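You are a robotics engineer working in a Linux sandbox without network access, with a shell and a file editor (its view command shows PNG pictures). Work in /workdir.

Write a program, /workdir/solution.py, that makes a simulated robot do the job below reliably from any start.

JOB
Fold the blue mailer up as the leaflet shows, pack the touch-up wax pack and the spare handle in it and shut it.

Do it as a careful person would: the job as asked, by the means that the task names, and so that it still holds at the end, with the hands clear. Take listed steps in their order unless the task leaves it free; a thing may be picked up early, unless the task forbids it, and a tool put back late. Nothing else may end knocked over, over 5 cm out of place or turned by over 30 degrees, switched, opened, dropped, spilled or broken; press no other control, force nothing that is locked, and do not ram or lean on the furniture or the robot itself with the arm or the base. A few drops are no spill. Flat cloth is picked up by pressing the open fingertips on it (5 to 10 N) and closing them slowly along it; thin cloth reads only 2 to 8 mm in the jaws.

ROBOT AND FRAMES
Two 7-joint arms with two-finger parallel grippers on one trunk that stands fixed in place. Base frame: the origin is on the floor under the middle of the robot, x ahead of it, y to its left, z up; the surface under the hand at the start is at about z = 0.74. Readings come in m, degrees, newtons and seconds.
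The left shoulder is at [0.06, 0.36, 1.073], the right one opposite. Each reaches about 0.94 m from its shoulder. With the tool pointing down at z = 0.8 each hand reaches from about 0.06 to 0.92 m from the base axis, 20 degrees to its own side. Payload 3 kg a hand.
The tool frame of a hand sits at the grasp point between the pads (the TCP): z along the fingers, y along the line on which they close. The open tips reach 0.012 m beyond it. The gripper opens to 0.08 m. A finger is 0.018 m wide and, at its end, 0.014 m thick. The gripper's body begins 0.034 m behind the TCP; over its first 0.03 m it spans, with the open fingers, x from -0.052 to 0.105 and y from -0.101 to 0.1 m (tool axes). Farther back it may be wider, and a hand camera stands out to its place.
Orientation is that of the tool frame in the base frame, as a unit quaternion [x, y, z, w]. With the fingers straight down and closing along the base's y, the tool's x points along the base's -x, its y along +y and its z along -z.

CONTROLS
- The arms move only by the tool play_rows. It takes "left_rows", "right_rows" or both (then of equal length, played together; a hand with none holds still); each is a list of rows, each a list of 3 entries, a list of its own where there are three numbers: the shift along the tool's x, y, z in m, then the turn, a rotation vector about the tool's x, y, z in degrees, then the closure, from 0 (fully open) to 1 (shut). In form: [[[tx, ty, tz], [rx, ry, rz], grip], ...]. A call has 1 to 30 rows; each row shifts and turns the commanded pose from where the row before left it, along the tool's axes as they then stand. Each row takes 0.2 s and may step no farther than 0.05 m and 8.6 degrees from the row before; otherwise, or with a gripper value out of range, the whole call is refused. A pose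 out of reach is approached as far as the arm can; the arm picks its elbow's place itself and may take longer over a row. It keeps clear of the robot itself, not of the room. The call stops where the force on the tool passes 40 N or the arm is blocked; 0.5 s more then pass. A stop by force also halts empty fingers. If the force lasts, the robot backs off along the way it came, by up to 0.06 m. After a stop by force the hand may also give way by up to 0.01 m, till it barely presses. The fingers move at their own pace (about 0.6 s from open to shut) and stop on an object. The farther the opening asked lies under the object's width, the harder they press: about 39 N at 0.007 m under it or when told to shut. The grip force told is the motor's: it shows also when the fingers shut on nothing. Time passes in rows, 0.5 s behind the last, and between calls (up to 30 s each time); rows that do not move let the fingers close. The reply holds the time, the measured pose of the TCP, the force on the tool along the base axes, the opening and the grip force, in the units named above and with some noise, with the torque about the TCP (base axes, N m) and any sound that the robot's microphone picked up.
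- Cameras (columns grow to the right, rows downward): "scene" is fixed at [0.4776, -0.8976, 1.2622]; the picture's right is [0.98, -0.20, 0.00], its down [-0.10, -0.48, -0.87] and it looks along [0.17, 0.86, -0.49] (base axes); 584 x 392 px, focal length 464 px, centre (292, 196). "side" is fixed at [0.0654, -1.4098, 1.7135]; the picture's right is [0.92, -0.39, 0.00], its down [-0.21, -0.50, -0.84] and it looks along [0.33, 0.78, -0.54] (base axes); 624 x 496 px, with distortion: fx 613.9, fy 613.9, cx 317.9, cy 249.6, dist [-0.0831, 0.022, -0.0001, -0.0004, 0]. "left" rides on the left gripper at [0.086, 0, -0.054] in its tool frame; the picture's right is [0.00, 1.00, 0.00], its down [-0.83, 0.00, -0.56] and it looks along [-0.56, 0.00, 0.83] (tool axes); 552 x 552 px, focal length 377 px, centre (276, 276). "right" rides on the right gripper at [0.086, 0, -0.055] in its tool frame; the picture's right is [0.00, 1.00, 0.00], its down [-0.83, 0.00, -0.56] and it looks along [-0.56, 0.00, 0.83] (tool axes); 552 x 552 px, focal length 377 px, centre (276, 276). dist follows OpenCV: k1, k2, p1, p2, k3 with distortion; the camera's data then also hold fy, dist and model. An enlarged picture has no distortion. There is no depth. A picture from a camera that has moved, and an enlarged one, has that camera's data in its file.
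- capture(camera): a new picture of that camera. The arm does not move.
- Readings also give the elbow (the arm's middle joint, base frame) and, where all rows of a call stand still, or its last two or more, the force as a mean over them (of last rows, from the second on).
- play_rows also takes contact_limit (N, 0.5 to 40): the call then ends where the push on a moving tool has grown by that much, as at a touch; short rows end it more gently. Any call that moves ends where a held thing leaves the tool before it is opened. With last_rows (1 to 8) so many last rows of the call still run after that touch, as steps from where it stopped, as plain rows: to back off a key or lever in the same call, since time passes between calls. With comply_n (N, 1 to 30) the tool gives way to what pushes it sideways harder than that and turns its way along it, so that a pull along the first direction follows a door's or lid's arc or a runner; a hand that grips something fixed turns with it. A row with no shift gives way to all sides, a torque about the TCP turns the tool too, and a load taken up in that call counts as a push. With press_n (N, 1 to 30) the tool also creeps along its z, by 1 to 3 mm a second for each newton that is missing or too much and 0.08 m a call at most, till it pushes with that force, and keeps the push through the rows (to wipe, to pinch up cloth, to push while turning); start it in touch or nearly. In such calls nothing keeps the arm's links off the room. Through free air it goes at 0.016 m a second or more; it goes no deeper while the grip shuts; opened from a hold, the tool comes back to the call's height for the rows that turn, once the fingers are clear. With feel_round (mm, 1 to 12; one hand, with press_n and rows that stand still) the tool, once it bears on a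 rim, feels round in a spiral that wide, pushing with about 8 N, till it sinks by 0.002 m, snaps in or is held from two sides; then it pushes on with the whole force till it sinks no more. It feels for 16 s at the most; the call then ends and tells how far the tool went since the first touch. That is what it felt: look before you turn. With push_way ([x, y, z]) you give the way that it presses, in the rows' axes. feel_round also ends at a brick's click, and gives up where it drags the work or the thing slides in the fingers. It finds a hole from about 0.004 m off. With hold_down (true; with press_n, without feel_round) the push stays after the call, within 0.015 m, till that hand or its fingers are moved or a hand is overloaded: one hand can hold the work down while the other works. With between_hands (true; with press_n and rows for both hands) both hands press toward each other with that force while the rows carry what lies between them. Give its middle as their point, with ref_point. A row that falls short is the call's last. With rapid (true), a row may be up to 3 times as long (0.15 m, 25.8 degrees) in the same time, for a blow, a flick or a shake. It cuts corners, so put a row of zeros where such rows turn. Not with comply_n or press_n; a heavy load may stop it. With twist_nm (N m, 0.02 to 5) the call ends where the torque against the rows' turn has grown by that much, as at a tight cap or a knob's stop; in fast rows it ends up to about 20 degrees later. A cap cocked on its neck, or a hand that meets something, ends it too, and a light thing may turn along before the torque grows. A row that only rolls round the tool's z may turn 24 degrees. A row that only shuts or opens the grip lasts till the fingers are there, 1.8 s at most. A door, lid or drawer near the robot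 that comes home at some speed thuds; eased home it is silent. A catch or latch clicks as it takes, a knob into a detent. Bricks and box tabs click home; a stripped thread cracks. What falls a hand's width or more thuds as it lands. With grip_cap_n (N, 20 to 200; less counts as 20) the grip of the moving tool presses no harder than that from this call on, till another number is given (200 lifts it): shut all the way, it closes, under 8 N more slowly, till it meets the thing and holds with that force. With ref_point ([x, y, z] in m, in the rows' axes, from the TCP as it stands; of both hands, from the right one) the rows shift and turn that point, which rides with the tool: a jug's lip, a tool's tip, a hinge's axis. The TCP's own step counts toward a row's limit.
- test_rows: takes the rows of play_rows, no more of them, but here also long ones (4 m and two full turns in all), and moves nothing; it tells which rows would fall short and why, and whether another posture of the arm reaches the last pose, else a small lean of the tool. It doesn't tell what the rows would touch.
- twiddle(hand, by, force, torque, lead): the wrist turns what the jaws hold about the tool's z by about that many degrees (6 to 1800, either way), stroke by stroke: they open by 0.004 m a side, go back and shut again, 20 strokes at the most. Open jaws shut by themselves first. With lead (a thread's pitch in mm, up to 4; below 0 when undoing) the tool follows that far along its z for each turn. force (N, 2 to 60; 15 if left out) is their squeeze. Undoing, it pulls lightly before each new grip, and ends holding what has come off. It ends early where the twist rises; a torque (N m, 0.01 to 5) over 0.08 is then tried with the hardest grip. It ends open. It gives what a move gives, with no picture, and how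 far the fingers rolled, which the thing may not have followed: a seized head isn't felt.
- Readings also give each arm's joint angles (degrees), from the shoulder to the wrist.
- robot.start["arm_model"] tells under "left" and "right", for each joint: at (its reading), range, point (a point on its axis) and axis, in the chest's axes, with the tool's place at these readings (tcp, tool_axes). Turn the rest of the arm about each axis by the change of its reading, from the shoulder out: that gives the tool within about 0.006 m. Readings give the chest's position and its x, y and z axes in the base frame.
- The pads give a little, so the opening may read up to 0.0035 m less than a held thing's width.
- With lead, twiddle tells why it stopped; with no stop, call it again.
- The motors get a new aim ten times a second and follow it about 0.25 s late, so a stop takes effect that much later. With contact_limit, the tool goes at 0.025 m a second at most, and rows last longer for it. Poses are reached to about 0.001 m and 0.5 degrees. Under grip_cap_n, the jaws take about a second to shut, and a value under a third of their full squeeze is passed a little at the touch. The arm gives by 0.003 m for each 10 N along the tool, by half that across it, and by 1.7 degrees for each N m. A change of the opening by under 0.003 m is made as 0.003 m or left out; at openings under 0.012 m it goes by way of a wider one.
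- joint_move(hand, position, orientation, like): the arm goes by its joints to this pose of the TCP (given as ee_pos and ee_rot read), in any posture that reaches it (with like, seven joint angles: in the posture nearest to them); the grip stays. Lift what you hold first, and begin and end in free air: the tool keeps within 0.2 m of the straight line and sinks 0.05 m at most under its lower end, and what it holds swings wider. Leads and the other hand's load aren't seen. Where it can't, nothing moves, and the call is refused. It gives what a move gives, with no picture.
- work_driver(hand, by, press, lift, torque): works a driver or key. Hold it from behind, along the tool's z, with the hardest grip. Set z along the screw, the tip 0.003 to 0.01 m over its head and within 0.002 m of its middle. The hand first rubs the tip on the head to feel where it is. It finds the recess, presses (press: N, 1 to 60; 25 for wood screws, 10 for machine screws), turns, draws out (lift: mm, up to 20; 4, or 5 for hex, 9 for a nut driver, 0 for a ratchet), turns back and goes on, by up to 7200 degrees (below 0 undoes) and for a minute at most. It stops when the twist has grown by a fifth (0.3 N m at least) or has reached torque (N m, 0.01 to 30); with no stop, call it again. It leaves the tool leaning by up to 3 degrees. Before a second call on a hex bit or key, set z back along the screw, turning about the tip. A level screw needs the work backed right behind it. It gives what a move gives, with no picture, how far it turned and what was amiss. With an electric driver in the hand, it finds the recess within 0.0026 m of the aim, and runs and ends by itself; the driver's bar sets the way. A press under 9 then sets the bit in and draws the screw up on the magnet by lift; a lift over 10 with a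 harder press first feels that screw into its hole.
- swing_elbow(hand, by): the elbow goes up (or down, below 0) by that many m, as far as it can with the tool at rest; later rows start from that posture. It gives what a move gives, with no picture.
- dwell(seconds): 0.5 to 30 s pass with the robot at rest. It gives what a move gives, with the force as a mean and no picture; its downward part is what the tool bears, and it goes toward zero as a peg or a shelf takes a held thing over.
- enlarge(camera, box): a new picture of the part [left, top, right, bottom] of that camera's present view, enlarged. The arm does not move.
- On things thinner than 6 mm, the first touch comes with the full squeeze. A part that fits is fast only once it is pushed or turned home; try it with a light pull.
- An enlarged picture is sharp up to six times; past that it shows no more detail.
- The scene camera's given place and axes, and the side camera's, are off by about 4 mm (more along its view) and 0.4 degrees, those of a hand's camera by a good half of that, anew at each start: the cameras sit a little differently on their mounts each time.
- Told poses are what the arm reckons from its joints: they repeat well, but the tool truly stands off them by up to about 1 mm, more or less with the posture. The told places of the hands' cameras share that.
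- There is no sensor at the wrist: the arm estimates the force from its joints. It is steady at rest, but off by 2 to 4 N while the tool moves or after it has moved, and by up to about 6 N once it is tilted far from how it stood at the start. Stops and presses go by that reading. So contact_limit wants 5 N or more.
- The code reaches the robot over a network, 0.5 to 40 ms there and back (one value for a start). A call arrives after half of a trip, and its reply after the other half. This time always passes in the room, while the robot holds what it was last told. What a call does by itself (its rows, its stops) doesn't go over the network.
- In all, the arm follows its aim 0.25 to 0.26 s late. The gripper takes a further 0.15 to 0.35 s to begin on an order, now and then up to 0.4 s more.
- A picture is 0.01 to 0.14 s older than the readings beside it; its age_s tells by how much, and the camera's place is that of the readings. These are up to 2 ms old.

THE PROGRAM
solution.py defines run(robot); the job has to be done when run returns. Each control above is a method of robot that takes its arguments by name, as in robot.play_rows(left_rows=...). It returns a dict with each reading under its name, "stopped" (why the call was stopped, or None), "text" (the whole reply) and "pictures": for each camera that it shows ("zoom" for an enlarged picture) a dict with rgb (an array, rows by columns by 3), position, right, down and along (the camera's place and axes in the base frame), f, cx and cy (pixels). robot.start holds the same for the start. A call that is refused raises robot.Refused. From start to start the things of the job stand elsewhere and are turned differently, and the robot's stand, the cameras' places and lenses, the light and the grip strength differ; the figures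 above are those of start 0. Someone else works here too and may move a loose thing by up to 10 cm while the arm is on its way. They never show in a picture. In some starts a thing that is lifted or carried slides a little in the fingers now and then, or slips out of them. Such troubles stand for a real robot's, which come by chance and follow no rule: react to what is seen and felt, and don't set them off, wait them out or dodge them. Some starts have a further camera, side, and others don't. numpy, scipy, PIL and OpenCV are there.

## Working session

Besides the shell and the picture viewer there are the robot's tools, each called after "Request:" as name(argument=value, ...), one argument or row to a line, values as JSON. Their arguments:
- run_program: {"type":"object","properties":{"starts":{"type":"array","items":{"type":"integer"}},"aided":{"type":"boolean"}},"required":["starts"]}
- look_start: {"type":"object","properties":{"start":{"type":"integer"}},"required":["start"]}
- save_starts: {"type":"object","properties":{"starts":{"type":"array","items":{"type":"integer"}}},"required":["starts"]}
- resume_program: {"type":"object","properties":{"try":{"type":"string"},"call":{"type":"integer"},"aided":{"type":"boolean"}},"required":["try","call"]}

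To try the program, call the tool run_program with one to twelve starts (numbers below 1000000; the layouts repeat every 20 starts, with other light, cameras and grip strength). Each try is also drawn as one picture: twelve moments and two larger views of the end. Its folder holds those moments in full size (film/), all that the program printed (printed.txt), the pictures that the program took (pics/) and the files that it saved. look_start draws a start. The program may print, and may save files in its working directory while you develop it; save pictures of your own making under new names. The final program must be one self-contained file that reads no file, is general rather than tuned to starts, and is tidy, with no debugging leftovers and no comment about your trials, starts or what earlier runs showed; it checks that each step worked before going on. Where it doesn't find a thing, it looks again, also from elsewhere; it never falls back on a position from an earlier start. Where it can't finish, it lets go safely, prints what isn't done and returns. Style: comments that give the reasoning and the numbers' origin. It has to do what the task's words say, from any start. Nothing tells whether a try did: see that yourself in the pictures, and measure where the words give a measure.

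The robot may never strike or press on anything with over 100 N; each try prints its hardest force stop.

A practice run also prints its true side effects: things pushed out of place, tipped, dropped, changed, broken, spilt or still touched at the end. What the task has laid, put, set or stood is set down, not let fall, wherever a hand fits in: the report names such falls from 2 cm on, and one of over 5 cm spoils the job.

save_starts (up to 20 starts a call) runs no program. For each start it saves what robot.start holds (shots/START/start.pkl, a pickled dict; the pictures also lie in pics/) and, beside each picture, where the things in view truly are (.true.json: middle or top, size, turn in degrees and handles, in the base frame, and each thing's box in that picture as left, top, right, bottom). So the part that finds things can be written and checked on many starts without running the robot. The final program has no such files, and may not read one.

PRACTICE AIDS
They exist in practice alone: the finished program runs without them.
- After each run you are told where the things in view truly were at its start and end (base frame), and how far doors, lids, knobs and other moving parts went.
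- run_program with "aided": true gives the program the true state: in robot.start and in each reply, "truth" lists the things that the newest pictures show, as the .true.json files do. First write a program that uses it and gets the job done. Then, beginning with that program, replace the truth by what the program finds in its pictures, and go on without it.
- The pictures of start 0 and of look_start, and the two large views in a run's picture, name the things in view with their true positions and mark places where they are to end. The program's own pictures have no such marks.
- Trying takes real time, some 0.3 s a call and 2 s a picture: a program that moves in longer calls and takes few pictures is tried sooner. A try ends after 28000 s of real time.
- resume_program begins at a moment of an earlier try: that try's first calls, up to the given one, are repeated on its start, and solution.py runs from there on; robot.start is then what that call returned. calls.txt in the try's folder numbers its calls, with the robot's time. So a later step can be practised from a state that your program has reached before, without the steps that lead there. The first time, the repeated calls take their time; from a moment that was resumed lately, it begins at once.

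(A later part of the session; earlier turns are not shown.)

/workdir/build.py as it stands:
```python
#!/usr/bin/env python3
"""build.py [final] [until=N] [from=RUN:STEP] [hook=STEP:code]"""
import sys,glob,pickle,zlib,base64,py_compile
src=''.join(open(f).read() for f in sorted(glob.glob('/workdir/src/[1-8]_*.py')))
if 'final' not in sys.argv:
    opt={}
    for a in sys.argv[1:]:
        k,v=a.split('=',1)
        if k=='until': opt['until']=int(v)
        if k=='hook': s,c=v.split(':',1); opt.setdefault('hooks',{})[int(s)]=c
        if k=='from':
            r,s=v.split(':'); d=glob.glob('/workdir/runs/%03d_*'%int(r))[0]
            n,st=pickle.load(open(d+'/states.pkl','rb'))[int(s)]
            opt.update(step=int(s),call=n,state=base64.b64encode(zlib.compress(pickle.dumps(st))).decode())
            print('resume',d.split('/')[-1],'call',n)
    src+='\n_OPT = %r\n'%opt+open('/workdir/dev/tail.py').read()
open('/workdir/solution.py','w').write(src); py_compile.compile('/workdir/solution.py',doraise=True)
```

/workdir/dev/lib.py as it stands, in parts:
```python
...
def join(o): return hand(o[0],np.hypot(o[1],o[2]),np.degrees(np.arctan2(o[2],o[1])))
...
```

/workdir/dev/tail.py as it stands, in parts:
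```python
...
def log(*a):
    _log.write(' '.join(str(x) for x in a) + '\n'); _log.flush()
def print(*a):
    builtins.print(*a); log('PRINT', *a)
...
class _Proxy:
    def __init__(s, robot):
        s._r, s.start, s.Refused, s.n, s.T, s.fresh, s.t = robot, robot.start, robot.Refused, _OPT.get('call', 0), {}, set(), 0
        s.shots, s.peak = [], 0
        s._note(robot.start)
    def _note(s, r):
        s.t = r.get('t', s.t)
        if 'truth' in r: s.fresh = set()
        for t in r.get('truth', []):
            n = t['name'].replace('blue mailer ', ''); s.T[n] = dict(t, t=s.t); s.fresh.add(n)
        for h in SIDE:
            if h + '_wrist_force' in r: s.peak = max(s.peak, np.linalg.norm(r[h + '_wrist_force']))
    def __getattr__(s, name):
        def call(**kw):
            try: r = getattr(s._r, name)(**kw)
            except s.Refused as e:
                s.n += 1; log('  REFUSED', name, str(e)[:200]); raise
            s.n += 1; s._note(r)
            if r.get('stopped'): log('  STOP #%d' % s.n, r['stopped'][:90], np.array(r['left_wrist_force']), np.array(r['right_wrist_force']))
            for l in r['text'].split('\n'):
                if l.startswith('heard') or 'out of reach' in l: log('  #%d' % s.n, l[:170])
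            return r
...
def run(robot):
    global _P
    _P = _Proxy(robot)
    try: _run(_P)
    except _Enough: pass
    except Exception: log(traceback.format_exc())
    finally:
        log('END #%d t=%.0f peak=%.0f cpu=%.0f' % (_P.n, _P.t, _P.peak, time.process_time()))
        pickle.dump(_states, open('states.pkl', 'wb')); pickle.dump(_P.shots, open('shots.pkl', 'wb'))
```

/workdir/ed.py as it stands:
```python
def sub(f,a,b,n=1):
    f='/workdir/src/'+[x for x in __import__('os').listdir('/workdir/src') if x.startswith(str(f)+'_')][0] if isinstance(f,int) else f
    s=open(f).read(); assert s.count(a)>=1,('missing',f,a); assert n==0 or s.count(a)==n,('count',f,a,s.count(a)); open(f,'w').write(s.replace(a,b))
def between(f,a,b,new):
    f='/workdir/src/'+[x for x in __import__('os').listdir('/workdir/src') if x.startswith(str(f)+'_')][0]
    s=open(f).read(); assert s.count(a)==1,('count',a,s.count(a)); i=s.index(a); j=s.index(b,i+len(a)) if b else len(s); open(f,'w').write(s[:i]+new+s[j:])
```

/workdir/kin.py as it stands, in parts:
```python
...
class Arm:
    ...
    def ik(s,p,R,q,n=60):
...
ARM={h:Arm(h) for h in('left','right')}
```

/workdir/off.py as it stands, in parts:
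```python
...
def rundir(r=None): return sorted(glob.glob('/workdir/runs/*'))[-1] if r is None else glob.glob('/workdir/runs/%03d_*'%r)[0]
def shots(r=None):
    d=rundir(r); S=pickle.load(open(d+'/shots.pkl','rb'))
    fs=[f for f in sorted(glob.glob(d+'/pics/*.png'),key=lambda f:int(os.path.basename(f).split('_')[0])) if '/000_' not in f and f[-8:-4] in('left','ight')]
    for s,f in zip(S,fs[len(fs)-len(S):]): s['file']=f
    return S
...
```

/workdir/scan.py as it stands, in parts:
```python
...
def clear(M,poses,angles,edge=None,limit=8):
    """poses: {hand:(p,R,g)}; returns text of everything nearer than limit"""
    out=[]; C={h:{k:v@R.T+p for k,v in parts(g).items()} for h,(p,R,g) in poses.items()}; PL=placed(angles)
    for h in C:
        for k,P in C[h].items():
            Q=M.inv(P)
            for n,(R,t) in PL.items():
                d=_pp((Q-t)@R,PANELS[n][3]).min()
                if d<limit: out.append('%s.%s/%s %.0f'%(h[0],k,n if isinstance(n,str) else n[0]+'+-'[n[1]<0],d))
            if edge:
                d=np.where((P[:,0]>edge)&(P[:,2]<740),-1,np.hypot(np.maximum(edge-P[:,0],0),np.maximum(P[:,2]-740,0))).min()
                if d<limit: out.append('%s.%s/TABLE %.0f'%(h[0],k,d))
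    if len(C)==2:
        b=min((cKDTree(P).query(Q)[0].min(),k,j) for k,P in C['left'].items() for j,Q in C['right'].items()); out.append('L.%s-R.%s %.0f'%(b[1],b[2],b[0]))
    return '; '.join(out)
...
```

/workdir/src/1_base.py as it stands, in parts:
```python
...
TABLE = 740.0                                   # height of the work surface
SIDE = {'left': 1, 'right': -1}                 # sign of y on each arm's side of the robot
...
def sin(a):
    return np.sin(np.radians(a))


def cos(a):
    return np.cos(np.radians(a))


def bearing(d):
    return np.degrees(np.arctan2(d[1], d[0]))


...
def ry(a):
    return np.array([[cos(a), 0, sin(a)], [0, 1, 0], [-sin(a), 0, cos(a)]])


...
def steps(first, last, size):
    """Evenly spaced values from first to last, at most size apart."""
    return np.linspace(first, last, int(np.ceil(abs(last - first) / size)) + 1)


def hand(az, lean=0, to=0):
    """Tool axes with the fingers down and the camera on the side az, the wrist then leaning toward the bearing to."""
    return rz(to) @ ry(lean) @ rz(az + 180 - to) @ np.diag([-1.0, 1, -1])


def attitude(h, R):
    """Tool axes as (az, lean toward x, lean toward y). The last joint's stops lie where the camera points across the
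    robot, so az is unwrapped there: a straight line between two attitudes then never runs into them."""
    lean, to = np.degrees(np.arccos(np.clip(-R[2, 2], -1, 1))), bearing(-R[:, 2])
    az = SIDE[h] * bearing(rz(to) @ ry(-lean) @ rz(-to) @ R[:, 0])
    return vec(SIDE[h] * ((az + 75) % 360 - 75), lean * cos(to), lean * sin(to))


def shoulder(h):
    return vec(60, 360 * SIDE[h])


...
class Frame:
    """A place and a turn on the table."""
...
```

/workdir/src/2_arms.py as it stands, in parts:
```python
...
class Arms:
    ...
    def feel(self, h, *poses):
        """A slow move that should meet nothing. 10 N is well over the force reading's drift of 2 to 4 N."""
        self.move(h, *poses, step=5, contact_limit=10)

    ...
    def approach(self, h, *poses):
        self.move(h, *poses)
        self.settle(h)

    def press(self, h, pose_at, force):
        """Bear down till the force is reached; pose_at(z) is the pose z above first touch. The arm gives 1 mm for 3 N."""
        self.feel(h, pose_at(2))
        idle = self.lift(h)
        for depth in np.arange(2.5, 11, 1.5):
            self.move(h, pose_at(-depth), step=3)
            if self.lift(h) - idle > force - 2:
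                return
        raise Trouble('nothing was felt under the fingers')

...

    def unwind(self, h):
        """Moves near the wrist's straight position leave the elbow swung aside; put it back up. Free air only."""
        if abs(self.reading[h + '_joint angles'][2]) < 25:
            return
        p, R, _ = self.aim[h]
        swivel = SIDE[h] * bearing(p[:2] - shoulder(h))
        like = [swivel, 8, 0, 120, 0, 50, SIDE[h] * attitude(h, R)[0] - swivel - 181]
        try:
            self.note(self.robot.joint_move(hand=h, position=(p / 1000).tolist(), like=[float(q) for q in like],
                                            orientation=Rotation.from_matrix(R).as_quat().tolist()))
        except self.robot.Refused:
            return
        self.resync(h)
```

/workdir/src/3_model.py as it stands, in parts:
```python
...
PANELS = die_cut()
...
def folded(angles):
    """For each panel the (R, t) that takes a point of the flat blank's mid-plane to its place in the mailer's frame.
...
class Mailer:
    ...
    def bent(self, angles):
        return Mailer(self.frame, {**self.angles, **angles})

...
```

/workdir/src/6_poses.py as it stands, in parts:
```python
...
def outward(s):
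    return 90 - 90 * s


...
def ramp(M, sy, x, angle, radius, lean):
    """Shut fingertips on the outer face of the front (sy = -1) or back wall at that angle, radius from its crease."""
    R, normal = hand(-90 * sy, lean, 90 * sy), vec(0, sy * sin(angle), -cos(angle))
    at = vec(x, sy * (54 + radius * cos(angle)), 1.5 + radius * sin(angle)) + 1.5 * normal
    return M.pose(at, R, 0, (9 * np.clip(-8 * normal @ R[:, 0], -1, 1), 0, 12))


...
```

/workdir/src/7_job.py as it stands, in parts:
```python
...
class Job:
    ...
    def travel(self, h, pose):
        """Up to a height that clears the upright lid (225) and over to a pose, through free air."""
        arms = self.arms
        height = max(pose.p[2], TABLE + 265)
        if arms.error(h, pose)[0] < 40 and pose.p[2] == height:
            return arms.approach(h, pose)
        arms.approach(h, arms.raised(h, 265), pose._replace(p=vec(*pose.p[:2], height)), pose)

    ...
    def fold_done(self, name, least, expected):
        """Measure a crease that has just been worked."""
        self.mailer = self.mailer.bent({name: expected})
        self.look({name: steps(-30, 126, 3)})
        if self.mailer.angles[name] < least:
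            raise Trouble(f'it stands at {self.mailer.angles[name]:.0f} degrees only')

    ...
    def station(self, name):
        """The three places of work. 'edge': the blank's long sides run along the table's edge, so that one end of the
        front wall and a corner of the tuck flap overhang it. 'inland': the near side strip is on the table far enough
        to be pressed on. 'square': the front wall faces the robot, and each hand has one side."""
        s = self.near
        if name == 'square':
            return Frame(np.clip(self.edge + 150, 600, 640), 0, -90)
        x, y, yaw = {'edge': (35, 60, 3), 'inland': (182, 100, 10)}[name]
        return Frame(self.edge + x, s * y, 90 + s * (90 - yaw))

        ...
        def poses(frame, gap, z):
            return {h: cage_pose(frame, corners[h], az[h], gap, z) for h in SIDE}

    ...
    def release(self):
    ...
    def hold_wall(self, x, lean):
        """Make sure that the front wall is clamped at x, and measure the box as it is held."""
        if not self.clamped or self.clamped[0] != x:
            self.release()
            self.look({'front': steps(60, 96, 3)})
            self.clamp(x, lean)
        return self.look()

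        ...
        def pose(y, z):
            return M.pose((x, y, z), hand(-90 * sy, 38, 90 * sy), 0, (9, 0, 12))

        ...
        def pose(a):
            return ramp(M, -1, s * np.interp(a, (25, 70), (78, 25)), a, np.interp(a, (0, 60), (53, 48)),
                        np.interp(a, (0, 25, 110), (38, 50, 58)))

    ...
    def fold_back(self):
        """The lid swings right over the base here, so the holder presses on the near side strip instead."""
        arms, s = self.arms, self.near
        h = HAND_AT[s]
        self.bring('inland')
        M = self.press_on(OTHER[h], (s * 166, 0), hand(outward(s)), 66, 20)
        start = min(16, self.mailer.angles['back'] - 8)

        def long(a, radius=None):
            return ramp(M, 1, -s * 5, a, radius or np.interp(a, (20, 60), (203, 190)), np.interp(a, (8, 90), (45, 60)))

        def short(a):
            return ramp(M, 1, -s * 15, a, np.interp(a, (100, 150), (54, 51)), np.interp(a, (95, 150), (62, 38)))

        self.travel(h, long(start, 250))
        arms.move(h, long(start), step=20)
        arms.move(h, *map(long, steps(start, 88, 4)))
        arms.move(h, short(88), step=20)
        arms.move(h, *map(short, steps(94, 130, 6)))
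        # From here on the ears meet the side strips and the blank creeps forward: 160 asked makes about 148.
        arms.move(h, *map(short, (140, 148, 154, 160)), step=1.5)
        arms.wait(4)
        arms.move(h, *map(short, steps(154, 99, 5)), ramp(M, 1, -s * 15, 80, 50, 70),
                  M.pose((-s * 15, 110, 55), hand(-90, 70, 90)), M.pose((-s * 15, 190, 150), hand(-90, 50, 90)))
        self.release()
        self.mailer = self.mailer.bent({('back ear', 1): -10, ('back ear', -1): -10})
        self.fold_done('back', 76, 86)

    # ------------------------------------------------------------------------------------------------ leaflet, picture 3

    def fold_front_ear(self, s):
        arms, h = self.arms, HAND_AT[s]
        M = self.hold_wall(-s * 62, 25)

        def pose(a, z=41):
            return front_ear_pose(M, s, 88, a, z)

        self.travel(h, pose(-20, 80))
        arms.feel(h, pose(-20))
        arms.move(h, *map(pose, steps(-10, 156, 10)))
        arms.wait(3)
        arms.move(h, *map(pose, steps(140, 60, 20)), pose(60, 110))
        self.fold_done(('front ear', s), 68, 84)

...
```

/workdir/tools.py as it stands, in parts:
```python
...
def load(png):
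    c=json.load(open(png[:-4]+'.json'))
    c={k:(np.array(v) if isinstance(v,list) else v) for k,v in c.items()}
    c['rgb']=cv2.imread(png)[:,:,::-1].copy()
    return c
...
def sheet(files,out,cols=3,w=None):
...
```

View /workdir/view/a.png

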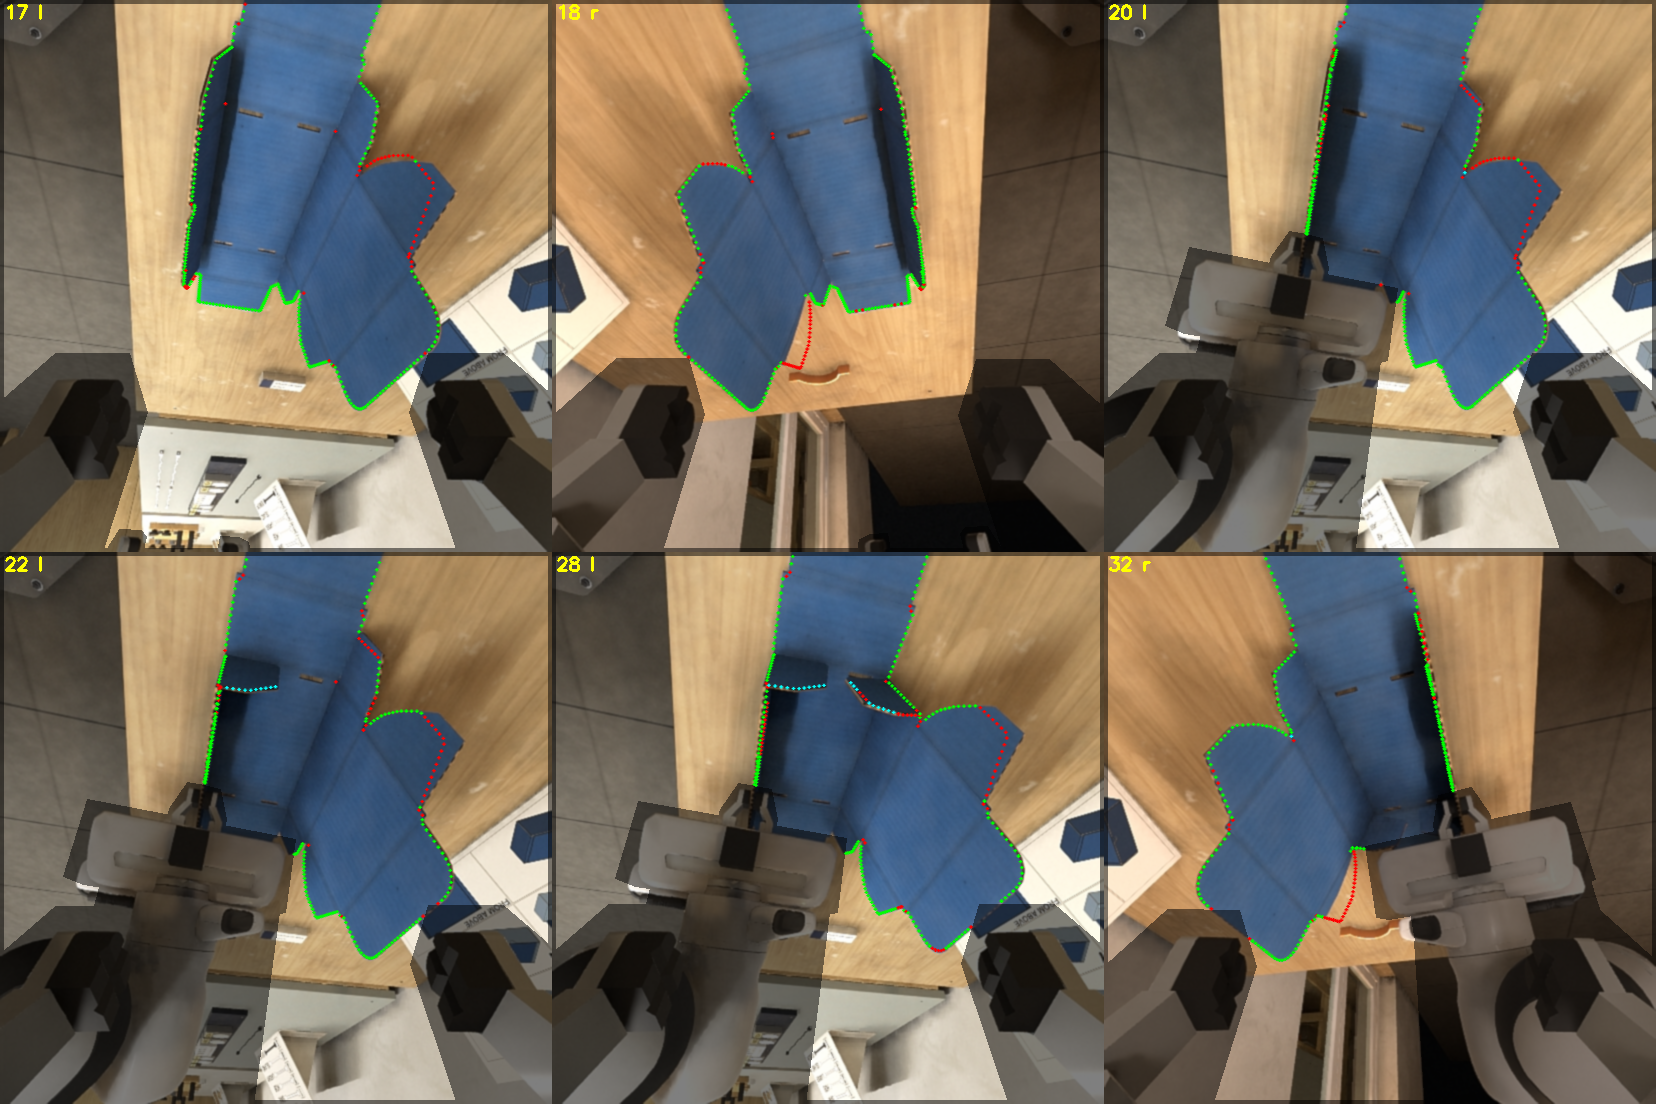

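```bash
cd /workdir && ls runs/044_start19/film; sed -n '283,290p' runs/044_start19/calls.txt | cut -c1-200; python3 -c "
from off import *
S=shots(44)
for k in (20,28,32,36):
    r=S[k]['reading']; print(k,[ (np.array(r[h+'_ee_pos'])*1000,r[h+'_joint angles'],np.array(r[h+'_elbow'])*1000) for h in SIDE])
import tools
tools.sheet(sorted(glob.glob('runs/044_start19/film/*'))[:12],'view/a.png',4,w=400)
"; grep -n "def ears" -A22 dev/steps.py | cut -c1-200; grep -n "^f\|^b" runs/033_start19/log.txt | cut -c1-200 | sed -n 2,14p
```

```text
00_182s.png
01_203s.png
02_234s.png
03_247s.png
04_276s.png
05_312s.png
06_347s.png
07_391s.png
08_436s.png
09_459s.png
10_509s.png
11_562s.png
283 489.9 s play_rows
284 491.2 s play_rows
285 492.2 s dwell
286 492.2 s capture
287 495.5 s play_rows
288 497.8 s play_rows
289 498.5 s play_rows
290 499.7 s play_rows
20 [(array([ 613.7,  164.8, 1056.9]), [25.9, 3.9, -9.6, 118.3, 17.3, 51.3, -69.0], array([ 158.2,  328. , 1382.9])), (array([582.5, -60.3, 788. ]), [11.0, 35.5, 18.5, 119.9, 40.5, 17.3, -103.9], array([ 298. , -286.8, 1284.9]))]
28 [(array([ 614.5,  161.3, 1057. ]), [33.3, 4.2, -16.8, 118.0, 18.0, 51.3, -68.9], array([ 158. ,  324. , 1382.1])), (array([585.3, -63.3, 788.4]), [15.3, 34.9, 13.7, 118.8, 45.6, 20.1, -108.7], array([ 292.9, -276. , 1286.1]))]
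32 [(array([583. ,  61.5, 787.8]), [37.0, 34.6, -7.8, 117.4, 64.7, 26.6, -116.3], array([ 264.,  220., 1287.])), (array([ 613.8, -166.4, 1056.6]), [13.6, 3.8, 2.8, 118.3, 15.9, 51.2, -68.1], array([ 158.9, -332. , 1383.2]))]
36 [(array([587.6,  64.2, 788.2]), [38.2, 35.1, -9.9, 116.5, 64.1, 28.8, -116.7], array([ 264.,  218., 1285.])), (array([ 617.7, -161.3, 1057.5]), [14.0, 4.6, 2.7, 117.3, 16.3, 51.4, -67.7], array([ 163. , -330. , 1381.1]))]
115:def ears(G,M,sx,fa=88):
116-    h=NAME[sx] if M.yaw>0 else NAME[sx]; out=90-90*sx; ba=G.T.get('back wall',{'now':76})['now']
117-    st=lambda t: print(t,G.F(h)@M.R,G.ang(h+' front ear',h+' back ear',h+' lid wing'),*state(G),G.q(h))
118-    E=lambda e,z=41: front_ear(M,sx,fa,e,z)
119-    G.free(h,E(-20,160),E(-20,80)); G.go(h,E(-20),step=10)
120-    G.go(h,*[E(e) for e in range(-10,151,10)],E(156)); st('f156'); G.wait(3)
121-    G.go(h,*[E(e) for e in range(140,59,-20)],E(60,110)); st('f free')
122-    R=hand(out+180,62,out); E=lambda e: back_ear(M,sx,ba,e)
123-    G.go(h,M.pose((sx*190,0,120),hand(-90,20,out))+(78,),M.pose((sx*190,30,90),R),M.pose((sx*190,45,55),R)); G.true(h); G.go(h,E(-42),step=15); st('b0')
124-    G.go(h,*[E(e) for e in range(-35,71,7)]); st('b70')
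125-    G.go(h,*[E(e) for e in range(75,116,5)]); st('b115')
126-    G.go(h,*[E(e) for e in range(120,151,10)],E(156)); st('b156'); G.wait(3)
127-    G.go(h,*[E(e)[:2] for e in range(140,100,-15)],M.pose((sx*170,25,60),R)); st('b free'); G.cap(h)
128-    G.go(h,M.pose((sx*230,0,160),hand(out+180,30,out)))
129-def side_face(sx,al,be,s):
130-    """point on the side strip's outer face, s along the inner wall, and the face's normal; al: outer wall, be: both top creases"""
131-    u=lambda a: V(sx*cos(a),0,sin(a)); n=u(al+be-90)
132-    return V(sx*93.2,0,1.5)+61.2*u(al)+6.7*u(al+be/2)+s*u(al+be)+1.5*n,n
133-def side_ramp(M,sx,al,s,lean):
134-    out=90-90*sx; R=hand(out+180,lean,out); at,n=side_face(sx,al,0,s)
135-    return M.pose(at+V(0,-8,0),R,(9*np.clip(8*n@R[:,0],-1,1),0,12))+(0,)
136-def side_roll(M,sx,al,be,s,lean,g=None):
137-    """the inner fingertip on the inner wall; with no g, the other one is on the outer wall"""
27:f156 [-2.   1.4 -1.5] lfe=148 lbe=-10 llw=0 (639.8 1.2 -89.6) 0 fw=87 bw=82 l=4? [10, 36, 15, 116, -9, 25, 30]
28:f free [ 0.3 -0.5 -0.1] lfe=84 lbe=-10 llw=0 (639.8 1.4 -89.6) 0 fw=88 bw=82 l=4? [4, 24, 19, 123, -5, 30, 25]
30:b0 [ 0.6  2.1 -1.4] lfe=84 lbe=-10 llw=0 (640.0 1.4 -89.5) 0 fw=88 bw=81 l=4? [-20, 56, 33, 98, 53, 46, 49]
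31:b70 [-1.3  2.2 -0.1] lfe=84 lbe=65 llw=0 (639.8 1.2 -89.8) 0 fw=88 bw=93 l=4? [-24, 53, 38, 108, 59, 38, 38]
32:b115 [-0.2  0.8 -1.2] lfe=84 lbe=110 llw=0 (640.8 0.6 -90.4) 0 fw=87 bw=84 l=4? [-17, 54, 35, 103, 55, 39, 49]
33:b156 [-1.  -0.1  0.2] lfe=84 lbe=144 llw=0 (641.0 0.4 -90.5) 0 fw=87 bw=78 l=4 [-15, 56, 34, 99, 54, 39, 51]
34:b free [ 0.6  1.7 -1.3] lfe=84 lbe=82 llw=0 (640.0 1.2 -90.0) 0 fw=88 bw=78 l=4? [-27, 50, 34, 106, 54, 47, 44]
41:f156 [ 1.6  1.  -0.2] rfe=150 rbe=-10 rlw=0 (640.0 0.8 -90.0) 0 fw=88 bw=78 l=4? [17, 35, 9, 116, -1, 25, 25]
42:f free [-0.3  1.1 -1.1] rfe=85 rbe=-10 rlw=0 (640.2 0.6 -89.6) 0 fw=88 bw=78 l=4? [12, 23, 11, 123, 1, 30, 21]
44:b0 [-1.5 -1.1  1. ] rfe=85 rbe=-10 rlw=0 (640.2 1.0 -89.8) 0 fw=88 bw=78 l=4? [-11, 55, 23, 93, 58, 54, 54]
45:b70 [1.2 1.1 0.5] rfe=85 rbe=64 rlw=0 (640.2 1.0 -89.8) 0 fw=88 bw=93 l=4? [-13, 50, 27, 104, 64, 48, 43]
46:b115 [ 0.6 -1.1  1.2] rfe=85 rbe=114 rlw=0 (641.2 1.6 -89.2) 0 fw=88 bw=83 l=4? [-8, 52, 24, 99, 60, 48, 53]
47:b156 [ 0.3 -1.2  2.4] rfe=85 rbe=152 rlw=0 (641.8 1.8 -89.0) 0 fw=88 bw=78 l=4? [-6, 54, 24, 95, 59, 48, 55]
```

View /workdir/view/a.png

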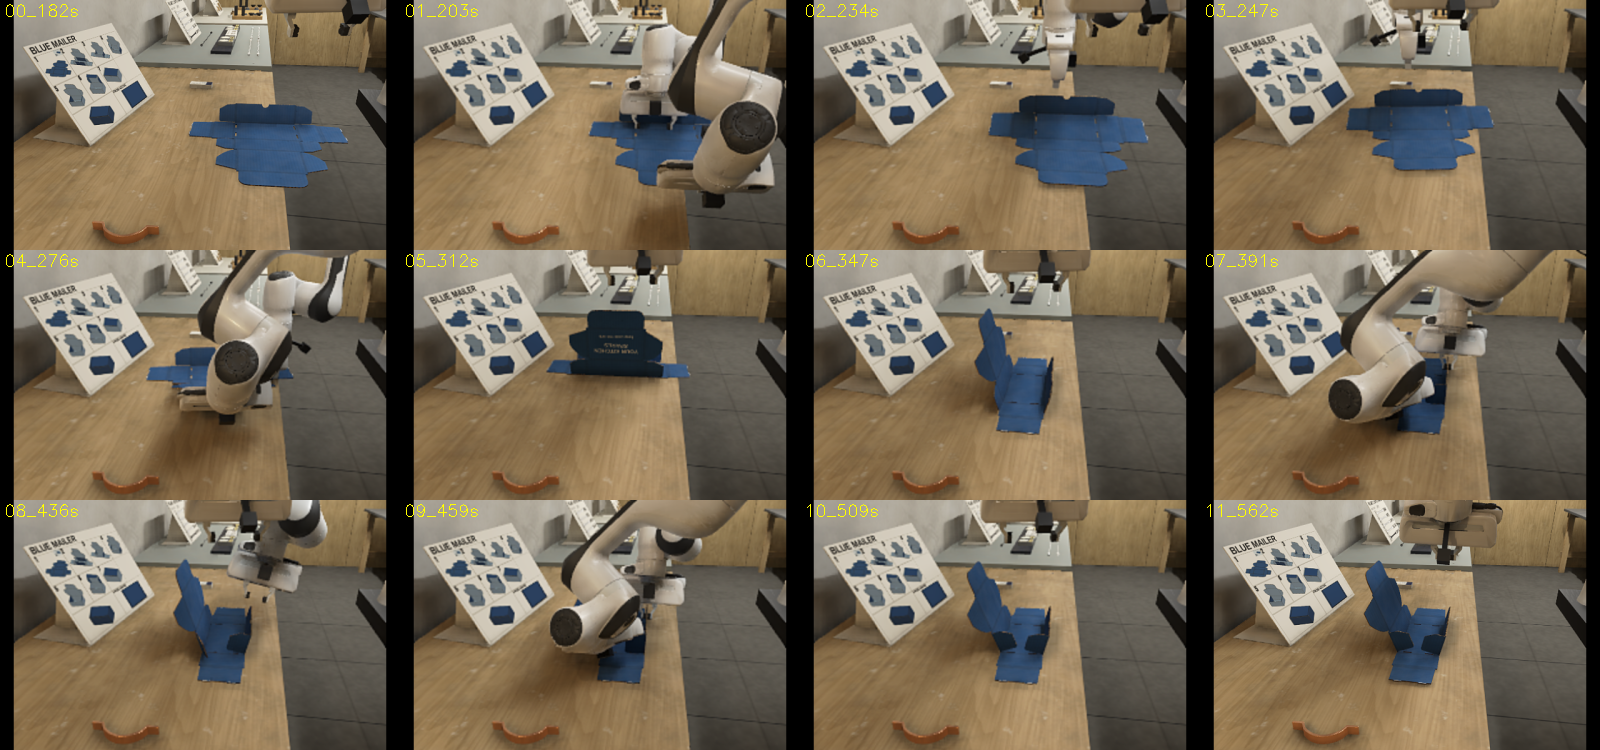

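```bash
cd /workdir && cat > chk.py <<'EOF'
"""offline IK and clearance with the src modules"""
from off import *
from kin import ARM
from scipy.spatial import cKDTree
def track(h,path,q3=10):
    A=ARM[h]; p,R=path[0][:2]; inw=-SIDE[h]*bearing(p[:2]-shoulder(h))
    q=np.radians([inw-q3,20,q3,115,0,40,np.clip(SIDE[h]*attitude(h,R)[0]+inw-181,-200,110)])
    q,E=A.ik(p/1000,R,q,90); Q=[q]
    for w in path[1:]:
        q,e=A.ik(w[0]/1000,w[1],q,14); Q.append(q); E=max(E,e)
    return np.degrees(Q),E
def report(h,path):
    Q,E=track(h,path)
    return ' '.join('q%d %d..%d'%(i+1,Q[:,i].min(),Q[:,i].max()) for i in (1,2,3,4,5,6))+(' ERR%.0f'%E if E>2 else '')
def _box(x,y,z,d=5):
    g=[np.linspace(a,b,max(2,int(abs(b-a)/d)+1)) for a,b in (x,y,z)]; P=np.stack(np.meshgrid(*g,indexing='ij'),-1)
    m=np.ones(P.shape[:3],bool); m[1:-1,1:-1,1:-1]=False; return P[m]
def parts(g):
    o={}; V=vec
    f=np.vstack([_box((-9,9),(0,np.interp(z,(-34,-20,0,12),(26,26,15,14))),(z,z),3) for z in np.arange(-34,12.1,2)])
    o['f+']=f+V(0,g/2,0); o['f-']=f*V(1,-1,1)-V(0,g/2,0)
    o['body']=np.vstack([_box((-w,w),(-102,102),(z,z)) for z,w in zip(np.linspace(-34,-103,12),np.linspace(18,28,12))])
    o['box']=_box((-52,-30),(-17,17),(-44,-82))
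    o['cam']=np.vstack([_box((-12,12),(-13,13),(-12,12))@ry(34).T+V(92,0,-64)]+[_box((-5,5),(-6,6),(-5,5))+V(28,0,-92)+t*V(52,0,20) for t in np.linspace(0,1,7)])
    o['link']=np.vstack([[(44*cos(a),44*sin(a),z) for a in range(0,360,12) for z in range(-260,-100,10)],_box((-25,25),(-88,-44),(-110,-150),10)])
    return o
def _pp(P,poly):
    A=np.array(poly); B=np.roll(A,-1,0); d=B-A; q=P[:,None,:2]-A
    t=np.clip((q*d).sum(-1)/np.maximum((d*d).sum(-1),1e-9),0,1); e=np.linalg.norm(q-t[...,None]*d,axis=-1).min(1)
    with np.errstate(all='ignore'): ins=(((A[:,1]>P[:,1:2])!=(B[:,1]>P[:,1:2]))&(P[:,:1]<A[:,0]+(P[:,1:2]-A[:,1])/d[:,1]*d[:,0])).sum(1)%2==1
    return np.hypot(np.where(ins,0,e),P[:,2])-1.5
def clear(M,poses,angles,edge=None,limit=8):
    out=[]; C={h:{k:v@R.T+p for k,v in parts(g or 0).items()} for h,(p,R,g) in poses.items()}; PL=folded(angles)
    for h in C:
        for k,P in C[h].items():
            Q=(P-M.c)@M.R
            for n,(R,t) in PL.items():
                d=_pp((Q-t)@R,PANELS[n].outline).min()
                if d<limit: out.append('%s.%s/%s %.0f'%(h[0],k,n if isinstance(n,str) else n[0]+'+-'[n[1]<0],d))
            if edge:
                d=np.where((P[:,0]>edge)&(P[:,2]<740),-1,np.hypot(np.maximum(edge-P[:,0],0),np.maximum(P[:,2]-740,0))).min()
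                if d<limit: out.append('%s.%s/TABLE %.0f'%(h[0],k,d))
    if len(C)==2:
        b=min((cKDTree(P).query(Q)[0].min(),k,j) for k,P in C['left'].items() for j,Q in C['right'].items()); out.append('L.%s-R.%s %.0f'%(b[1],b[2],b[0]))
    return '; '.join(out)
EOF
cat > x/a.py <<'EOF'
from chk import *
print(np.degrees(ARM['left'].lim).round().tolist())
s=-1
for edge in (440,490,540):
    M=Frame(edge+203,-100,10)
    H=M.pose((-193,0,3),hand(180,0,180),66)
    short=lambda a: ramp(M,1,-12,a,np.interp(a,(100,150),(54,51)),np.interp(a,(95,150),(62,38)))
    long=lambda a: ramp(M,1,-35,a,np.interp(a,(20,60),(203,190)),np.interp(a,(8,90),(45,60)))
    print(edge,report('right',[H]),'|',report('left',[long(a) for a in range(12,89,8)]+[short(a) for a in range(88,161,8)]))
for a in (100,120,135,147): print(a,clear(M,{'right':H,'left':short(a)},{'front':76,'back':a,'lid':4},limit=14))
EOF
./r x/a.py
```

```text
[[-164.0, 164.0], [-99.0, 99.0], [-164.0, 164.0], [6.0, 174.0], [-164.0, 164.0], [-33.0, 179.0], [-209.0, 119.0]]
440 q2 25..25 q3 2..2 q4 143..143 q5 -6..-6 q6 11..11 q7 24..24 | q2 20..50 q3 0..22 q4 92..129 q5 73..101 q6 25..39 q7 31..71
490 q2 29..29 q3 2..2 q4 135..135 q5 -5..-5 q6 15..15 q7 20..20 | q2 26..56 q3 -4..20 q4 81..120 q5 68..93 q6 30..39 q7 38..78
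540 q2 33..33 q3 2..2 q4 126..126 q5 -4..-4 q6 20..20 q7 17..17 | q2 32..64 q3 -8..17 q4 67..111 q5 64..86 q6 34..40 q7 47..85
100 r.f+/inner- 0; r.f-/inner- 0; l.f+/back -0; l.f+/lid 6; l.f-/back -0; l.f-/lid 6; L.body-R.body 52
120 r.f+/inner- 0; r.f-/inner- 0; r.box/wing- 6; l.f+/back -0; l.f+/lid 7; l.f-/back -0; l.f-/lid 7; L.body-R.box 50
135 r.f+/inner- 0; r.f-/inner- 0; r.box/wing- 8; l.f+/back -0; l.f+/lid 0; l.f-/back -0; l.f-/lid 0; L.body-R.box 34
147 r.f+/inner- 0; r.f-/inner- 0; l.f+/back -0; l.f+/lid 1; l.f-/back -0; l.f-/lid 1; L.body-R.box 27
```

```bash
cd /workdir && python3 - <<'EOF'
from ed import *
between(2,'    def unwind(','        try:','''    def unwind(self, h):
        """The elbow drifts aside from move to move, and inward it bars the other arm's way; put it back. Free air only."""
        if abs(self.reading[h + '_joint angles'][2] - 10) < 8:
            return
        p, R, _ = self.aim[h]
        inward = -SIDE[h] * bearing(p[:2] - shoulder(h))
        like = [inward - 10, 8, 10, 120, 0, 50, SIDE[h] * attitude(h, R)[0] + inward - 181]
''')
sub(2,"np.arange(2.5, 11, 1.5)","np.arange(2.5, 15, 1.5)")
sub(7,"'inland': (182, 100, 10)","'inland': (203, 100, 10)")
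sub(7,"(s * 166, 0), hand(outward(s)), 66, 20)","(s * 193, 0), hand(outward(s)), 70, 27)")
sub(7,"ramp(M, 1, -s * 5, a,","ramp(M, 1, s * 35, a,")
sub(7,"-s * 15","s * 12",0)
sub(7,'''        self.release()
        self.mailer = self.mailer.bent({('back ear', 1): -10, ('back ear', -1): -10})
        self.fold_done('back', 76, 86)
''','''        self.mailer = self.mailer.bent({('back ear', 1): -10, ('back ear', -1): -10})
        self.fold_done('back', 82, 87)
        self.release()
''')
sub(7,'''        self.travel(h, pose(-20, 80))
        arms.feel(h, pose(-20))
''','''        # In from the side: straight above the ear the hand would come too near the holder's wrist.
        self.travel(h, M.pose((s * 190, -60, 170), hand(-90, 6, outward(s)), 0))
        arms.approach(h, pose(-20, 85))
        arms.feel(h, pose(-20))
''')
sub(7,"steps(140, 60, 20)), pose(60, 110))","steps(140, 60, 20)), pose(60, 95), M.pose((s * 190, -50, 170), hand(-90, 6, outward(s))))")
sub('dev/tail.py',"if l.startswith('heard') or 'out of reach' in l: log('  #%d' % s.n, l[:170])","if l.startswith('heard') or 'out of reach' in l: log('  #%d' % s.n, l[:170], *([np.round(r[h + k], 3).tolist() for h in SIDE for k in ('_ee_pos', '_joint angles')] if 'reach' in l else ()))")
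sub('dev/tail.py',"s.n += 1; s._note(r)\n","s.n += 1; s._note(r)\n            s.trace.append((s.n, name, s.t, {k: v for k, v in r.items() if k.startswith(('left_', 'right_'))}))\n")
sub('dev/tail.py',"s.shots, s.peak = [], 0","s.shots, s.peak, s.trace = [], 0, []")
sub('dev/tail.py',"pickle.dump(_P.shots, open('shots.pkl', 'wb'))","pickle.dump(_P.shots, open('shots.pkl', 'wb')); pickle.dump(_P.trace, open('trace.pkl', 'wb'))")
EOF
sed -i 's/cut -c1-230/cut -c1-330/' L; ./build.py from=44:5
```

```text
resume 044_start19 call 129
```

Request:
resume_program(
  try="044_start19",
  call=129,
  aided=true,
)

```text
start 19: the program ran to its end; ended at 413 s after 130 calls; force stops 0; side effects: none; picture: runs/045_start19/film.png
truly, at the start (base frame, m): blue mailer middle [0.681, -0.153, 0.741], turned 5.0 degrees; touch-up wax pack middle [0.759, -0.361, 0.749], turned -13.0 degrees; blue mailer inside top [0.681, -0.149, 0.743], turned 5.0 degrees; spare handle middle [0.811, 0.333, 0.749], turned 105.0 degrees; blue mailer tuck flap middle [0.658, 0.093, 0.741], turned to -0.0 degrees (shut 90.0, open 0.0); blue mailer lid middle [0.665, 0.014, 0.741], turned to -0.0 degrees (shut 90.0, open 0.0); blue mailer left front ear middle [0.576, -0.246, 0.741], turned to -0.0 degrees (shut 90.0, open 0.0); blue mailer right lid wing middle [0.769, 0.024, 0.741], turned to 0.0 degrees (shut 90.0, open 0.0); blue mailer left lid wing middle [0.561, 0.004, 0.741], turned to 0.0 degrees (shut 90.0, open 0.0); blue mailer left wall top middle [0.524, -0.168, 0.741], turned to -0.0 degrees (shut 90.0, open 0.0); blue mailer left inner wall middle [0.491, -0.171, 0.741], turned to -0.0 degrees (shut 90.0, open 0.0); blue mailer front wall middle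 [0.689, -0.237, 0.741], turned to 0.0 degrees (shut 90.0, open 0.0); blue mailer left outer wall middle [0.558, -0.164, 0.741], turned to -0.0 degrees (shut 90.0, open 0.0); blue mailer back wall middle [0.673, -0.068, 0.741], turned to -0.0 degrees (shut 90.0, open 0.0); blue mailer right back ear middle [0.786, -0.059, 0.741], turned to 0.0 degrees (shut 90.0, open 0.0); blue mailer left back ear middle [0.56, -0.081, 0.741], turned to 0.0 degrees (shut 90.0, open 0.0)
truly, at the end (base frame, m): blue mailer middle [0.518, -0.016, 0.794], turned -95.0 degrees; touch-up wax pack middle [0.782, -0.438, 0.749], turned -2.0 degrees; blue mailer inside top [0.521, -0.016, 0.791], turned -95.0 degrees; spare handle middle [0.785, 0.412, 0.749], turned -177.0 degrees; blue mailer left front ear middle [0.532, 0.097, 0.867], turned to 0.0 degrees (shut 90.0, open 0.0); blue mailer right front ear middle [0.514, -0.13, 0.867], turned to 0.0 degrees (shut 90.0, open 0.0); blue mailer front wall middle [0.524, -0.017, 0.868], turned to 61.4 degrees (shut 90.0, open 0.0); blue mailer left outer wall middle [0.528, 0.107, 0.794], turned to 0.1 degrees (shut 90.0, open 0.0); blue mailer left wall top middle [0.531, 0.141, 0.794], turned to -0.2 degrees (shut 90.0, open 0.0); blue mailer left inner wall middle [0.533, 0.174, 0.794], turned to 0.0 degrees (shut 90.0, open 0.0); blue mailer right outer wall middle [0.509, -0.14, 0.794], turned to 0.5 degrees (shut 90.0, open 0.0); blue mailer right wall top middle [0.506, -0.174, 0.795], turned to -0.0 degrees (shut 90.0, open 0.0); blue mailer left lid wing middle [0.655, 0.078, 0.743], turned to -0.1 degrees (shut 90.0, open 0.0); blue mailer right lid wing middle [0.639, -0.13, 0.743], turned to 0.0 degrees (shut 90.0, open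 0.0); blue mailer right inner wall middle [0.504, -0.207, 0.795], turned to -0.0 degrees (shut 90.0, open 0.0); blue mailer tuck flap middle [0.726, -0.033, 0.744], turned to 1.2 degrees (shut 90.0, open 0.0)
truly, parts that move: blue mailer tuck flap turns from 90 (shut) to 0 (open) degrees: -0 at the start, -0 to 1.4 on the way, 1.2 at the end; blue mailer lid turns from 90 (shut) to 0 (open) degrees: -0 at the start, -0 to 10.9 on the way, 1.5 at the end; blue mailer left front ear turns from 90 (shut) to 0 (open) degrees: -0 at the start, -0 to -0 on the way, 0 at the end; blue mailer right lid wing turns from 90 (shut) to 0 (open) degrees: 0 at the start, 0 to 0.1 on the way, 0 at the end; blue mailer left lid wing turns from 90 (shut) to 0 (open) degrees: 0 at the start, -0.1 to 0 on the way, -0.1 at the end; blue mailer left wall top turns from 90 (shut) to 0 (open) degrees: -0 at the start, -0.2 to -0 on the way, -0.2 at the end; blue mailer left inner wall turns from 90 (shut) to 0 (open) degrees: -0 at the start, -0 to 0.1 on the way, 0 at the end; blue mailer front wall turns from 90 (shut) to 0 (open) degrees: 0 at the start, 0 to 75.7 on the way, 61.4 at the end
turning the box to the robot: the mailer does not look as it should
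turning the box to the robot: the mailer does not look as it should
turning the box to the robot: the mailer does not look as it should
Not done: turning the box to the robot, folding the left front ear, folding the left back ear, folding the right front ear, folding the right back ear, raising the right side wall, rolling the right side wall in, raising the left side wall, rolling the left side wall in, folding the left wing, folding the right wing, folding the tuck flap, packing the wax pack, packing the handle, shutting the lid
```

```bash
cd /workdir && ./L - 120
```

```text
/workdir/runs/045_start19
== 5 folding the back wall  #129 t=224 peak=3
  v0,1 0.94 0s (528.1 -55.5 3.1) err[-0.2 -0.4 0.1] F74 tip19 L1 B20
  v3,4 0.95 0s (690.3 -98.8 10.0) err[0.2 -0.9 -0.0] F73 tip19 L1 B19
  v5 0.94 0s (690.9 -99.8 9.9) err[0.4 1.1 -0.2] F74 L1 B18
  v6 0.89 0s (694.4 -109.4 7.6) err[0.2 -0.8 0.1] F74 L4 B84 be+-11 be--11
== 6 turning the box to the robot  #181 t=316 peak=29
  v7,8 0.83 0s (693.0 -106.3 7.8) err[-0.1 2.0 -0.1] F75 L4 B85 be+-9 be--8
  #198 heard: thud
  v10,11 0.03 0s (637.9 -8.9 -90.4) err[-16.6 108.9 4.1] F74(61) L7 B87 be+-9(-1) be--8(-1)
  v10,11 0.10 0s (554.2 61.2 -96.3) err[-79.9 20.0 -1.7] F85(61) L2 B86 be+-5(-1) be--8(-1)
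  v12,13 0.06 0s (639.7 -3.3 -92.5) err[-22.3 119.9 2.0] F78(61) L4 B80(73) be+-10(-1) be--8(-1)
  v12,13 0.16 0s (570.6 9.6 -94.5) err[-29.6 50.0 0.1] F79(61) L4 B86(73) be+-5(-1) be--8(-1)
  v14,15 0.03 0s (634.4 6.5 -89.8) err[-31.7 104.2 4.8] F76(61) L4 B85 be+-8 be--8
  v14,15 0.19 0s (534.3 -31.0 -94.5) err[13.6 7.5 0.1] F77(61) L9 B83 be+-7 be-0
PRINT turning the box to the robot: the mailer does not look as it should
  v16,17 0.04 0s (638.5 -10.8 -90.5) err[-14.8 109.7 4.1] F71(61) L9 B87 be+-9(-1) be--8(-1)
  v16,17 0.10 0s (554.2 59.4 -96.4) err[-78.1 20.0 -1.8] F85(61) L3 B85 be+-5(-1) be--8(-1)
  v18,19 0.10 0s (638.1 7.6 -93.9) err[-33.0 117.4 0.7] F75(61) L4 B83(73) be+-9(-1) be--8(-1)
  v18,19 0.15 0s (570.7 9.5 -94.4) err[-29.5 50.1 0.1] F79(61) L4 B86(73) be+-5(-1) be--8(-1)
  v20,21 0.03 0s (634.7 7.3 -89.6) err[-32.6 104.4 5.0] F76(61) L4 B85 be+-8 be--8
  v20,21 0.20 0s (534.8 -28.7 -94.5) err[11.3 7.7 0.0] F77(61) L13 B80 be+-6 be--1
PRINT turning the box to the robot: the mailer does not look as it should
  v22,23 0.04 0s (638.3 -9.5 -90.5) err[-16.1 109.4 4.1] F73(61) L9 B86 be+-9(-1) be--8(-1)
  v22,23 0.11 0s (554.4 61.6 -96.4) err[-80.3 20.1 -1.8] F85(61) L2 B86 be+-5(-1) be--8(-1)
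  v24,25 0.10 0s (637.8 -4.9 -93.9) err[-20.5 118.2 0.6] F75(61) L4 B82(73) be+-9(-1) be--8(-1)
  v24,25 0.17 0s (570.2 9.6 -94.4) err[-29.7 49.7 0.1] F80(61) L5 B86(73) be+-6(-1) be--8(-1)
  v26,27 0.03 0s (634.4 7.8 -89.5) err[-33.1 104.1 5.1] F77(61) L4 B85 be+-8 be--8
  v26,27 0.20 0s (534.8 -28.4 -94.6) err[11.0 7.8 -0.0] F76(61) L15 B79 be+-6 be--0
PRINT turning the box to the robot: the mailer does not look as it should
PRINT Not done: turning the box to the robot, folding the left front ear, folding the left back ear, folding the right front ear, folding the right back ear, raising the right side wall, rolling the right side wall in, raising the left side wall, rolling the left side wall in, folding the left wing, folding the right wing, foldi
END #259 t=413 peak=3 cpu=6
```

```bash
cd /workdir && cat > t.py <<'EOF'
#!/usr/bin/env python3
"""t.py RUN first last [hand] : trace of calls"""
from off import *
r=None if sys.argv[1]=='-' else int(sys.argv[1])
for n,name,t,d in pickle.load(open(rundir(r)+'/trace.pkl','rb')):
    if int(sys.argv[2])<=n<=int(sys.argv[3]) and name!='capture':
        print(n,name[:5],'%.0f'%t,*['%s %s F%s w%.1f%s'%(h[0],np.round(np.array(d[h+'_ee_pos'])*1000).astype(int),np.round(d[h+'_wrist_force']).astype(int),d[h+'_width']*1000,' q%s'%np.round(d[h+'_joint angles']).astype(int) if 'q' in sys.argv else '') for h in SIDE if h in sys.argv or not set(SIDE)&set(sys.argv)])
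EOF
cat > f.py <<'EOF'
#!/usr/bin/env python3
"""f.py RUN cols width [first last] : film frames"""
from off import *
import tools
r=None if sys.argv[1]=='-' else int(sys.argv[1]); fs=sorted(glob.glob(rundir(r)+'/film/*'))
if len(sys.argv)>4: fs=fs[int(sys.argv[4]):int(sys.argv[5])+1]
tools.sheet(fs,'/workdir/view/a.png',int(sys.argv[2]),w=int(sys.argv[3]))
EOF
chmod +x t.py f.py; ./t.py - 186 203 right; ./f.py - 3 480 5 10
```

```text
186 dwell 322 r [ 648 -254 1057] F[ 0  0 -1] w79.9
188 play_ 326 r [ 739 -184  848] F[-1  1  0] w39.8
189 dwell 328 r [ 739 -184  847] F[1 1 0] w39.8
191 play_ 328 r [ 739 -178  824] F[0 1 0] w39.8
192 play_ 330 r [ 737 -167  786] F[1 0 1] w39.8
193 play_ 332 r [ 737 -167  786] F[1 0 1] w2.5
194 play_ 336 r [572 -36 786] F[ 2  0 -1] w2.6
195 play_ 337 r [571 -36 786] F[ 1  0 -1] w39.6
196 play_ 339 r [544 -36 885] F[ 2  1 -2] w39.7
197 play_ 341 r [544 -36 885] F[1 0 0] w39.7
198 play_ 343 r [ 614 -165 1057] F[ 1  1 -1] w79.7
199 joint 346 r [ 614 -165 1058] F[ 0  1 -2] w79.7
200 dwell 347 r [ 614 -165 1058] F[ 0  0 -2] w79.7
202 dwell 348 r [ 614 -165 1058] F[ 0  1 -2] w79.7
```

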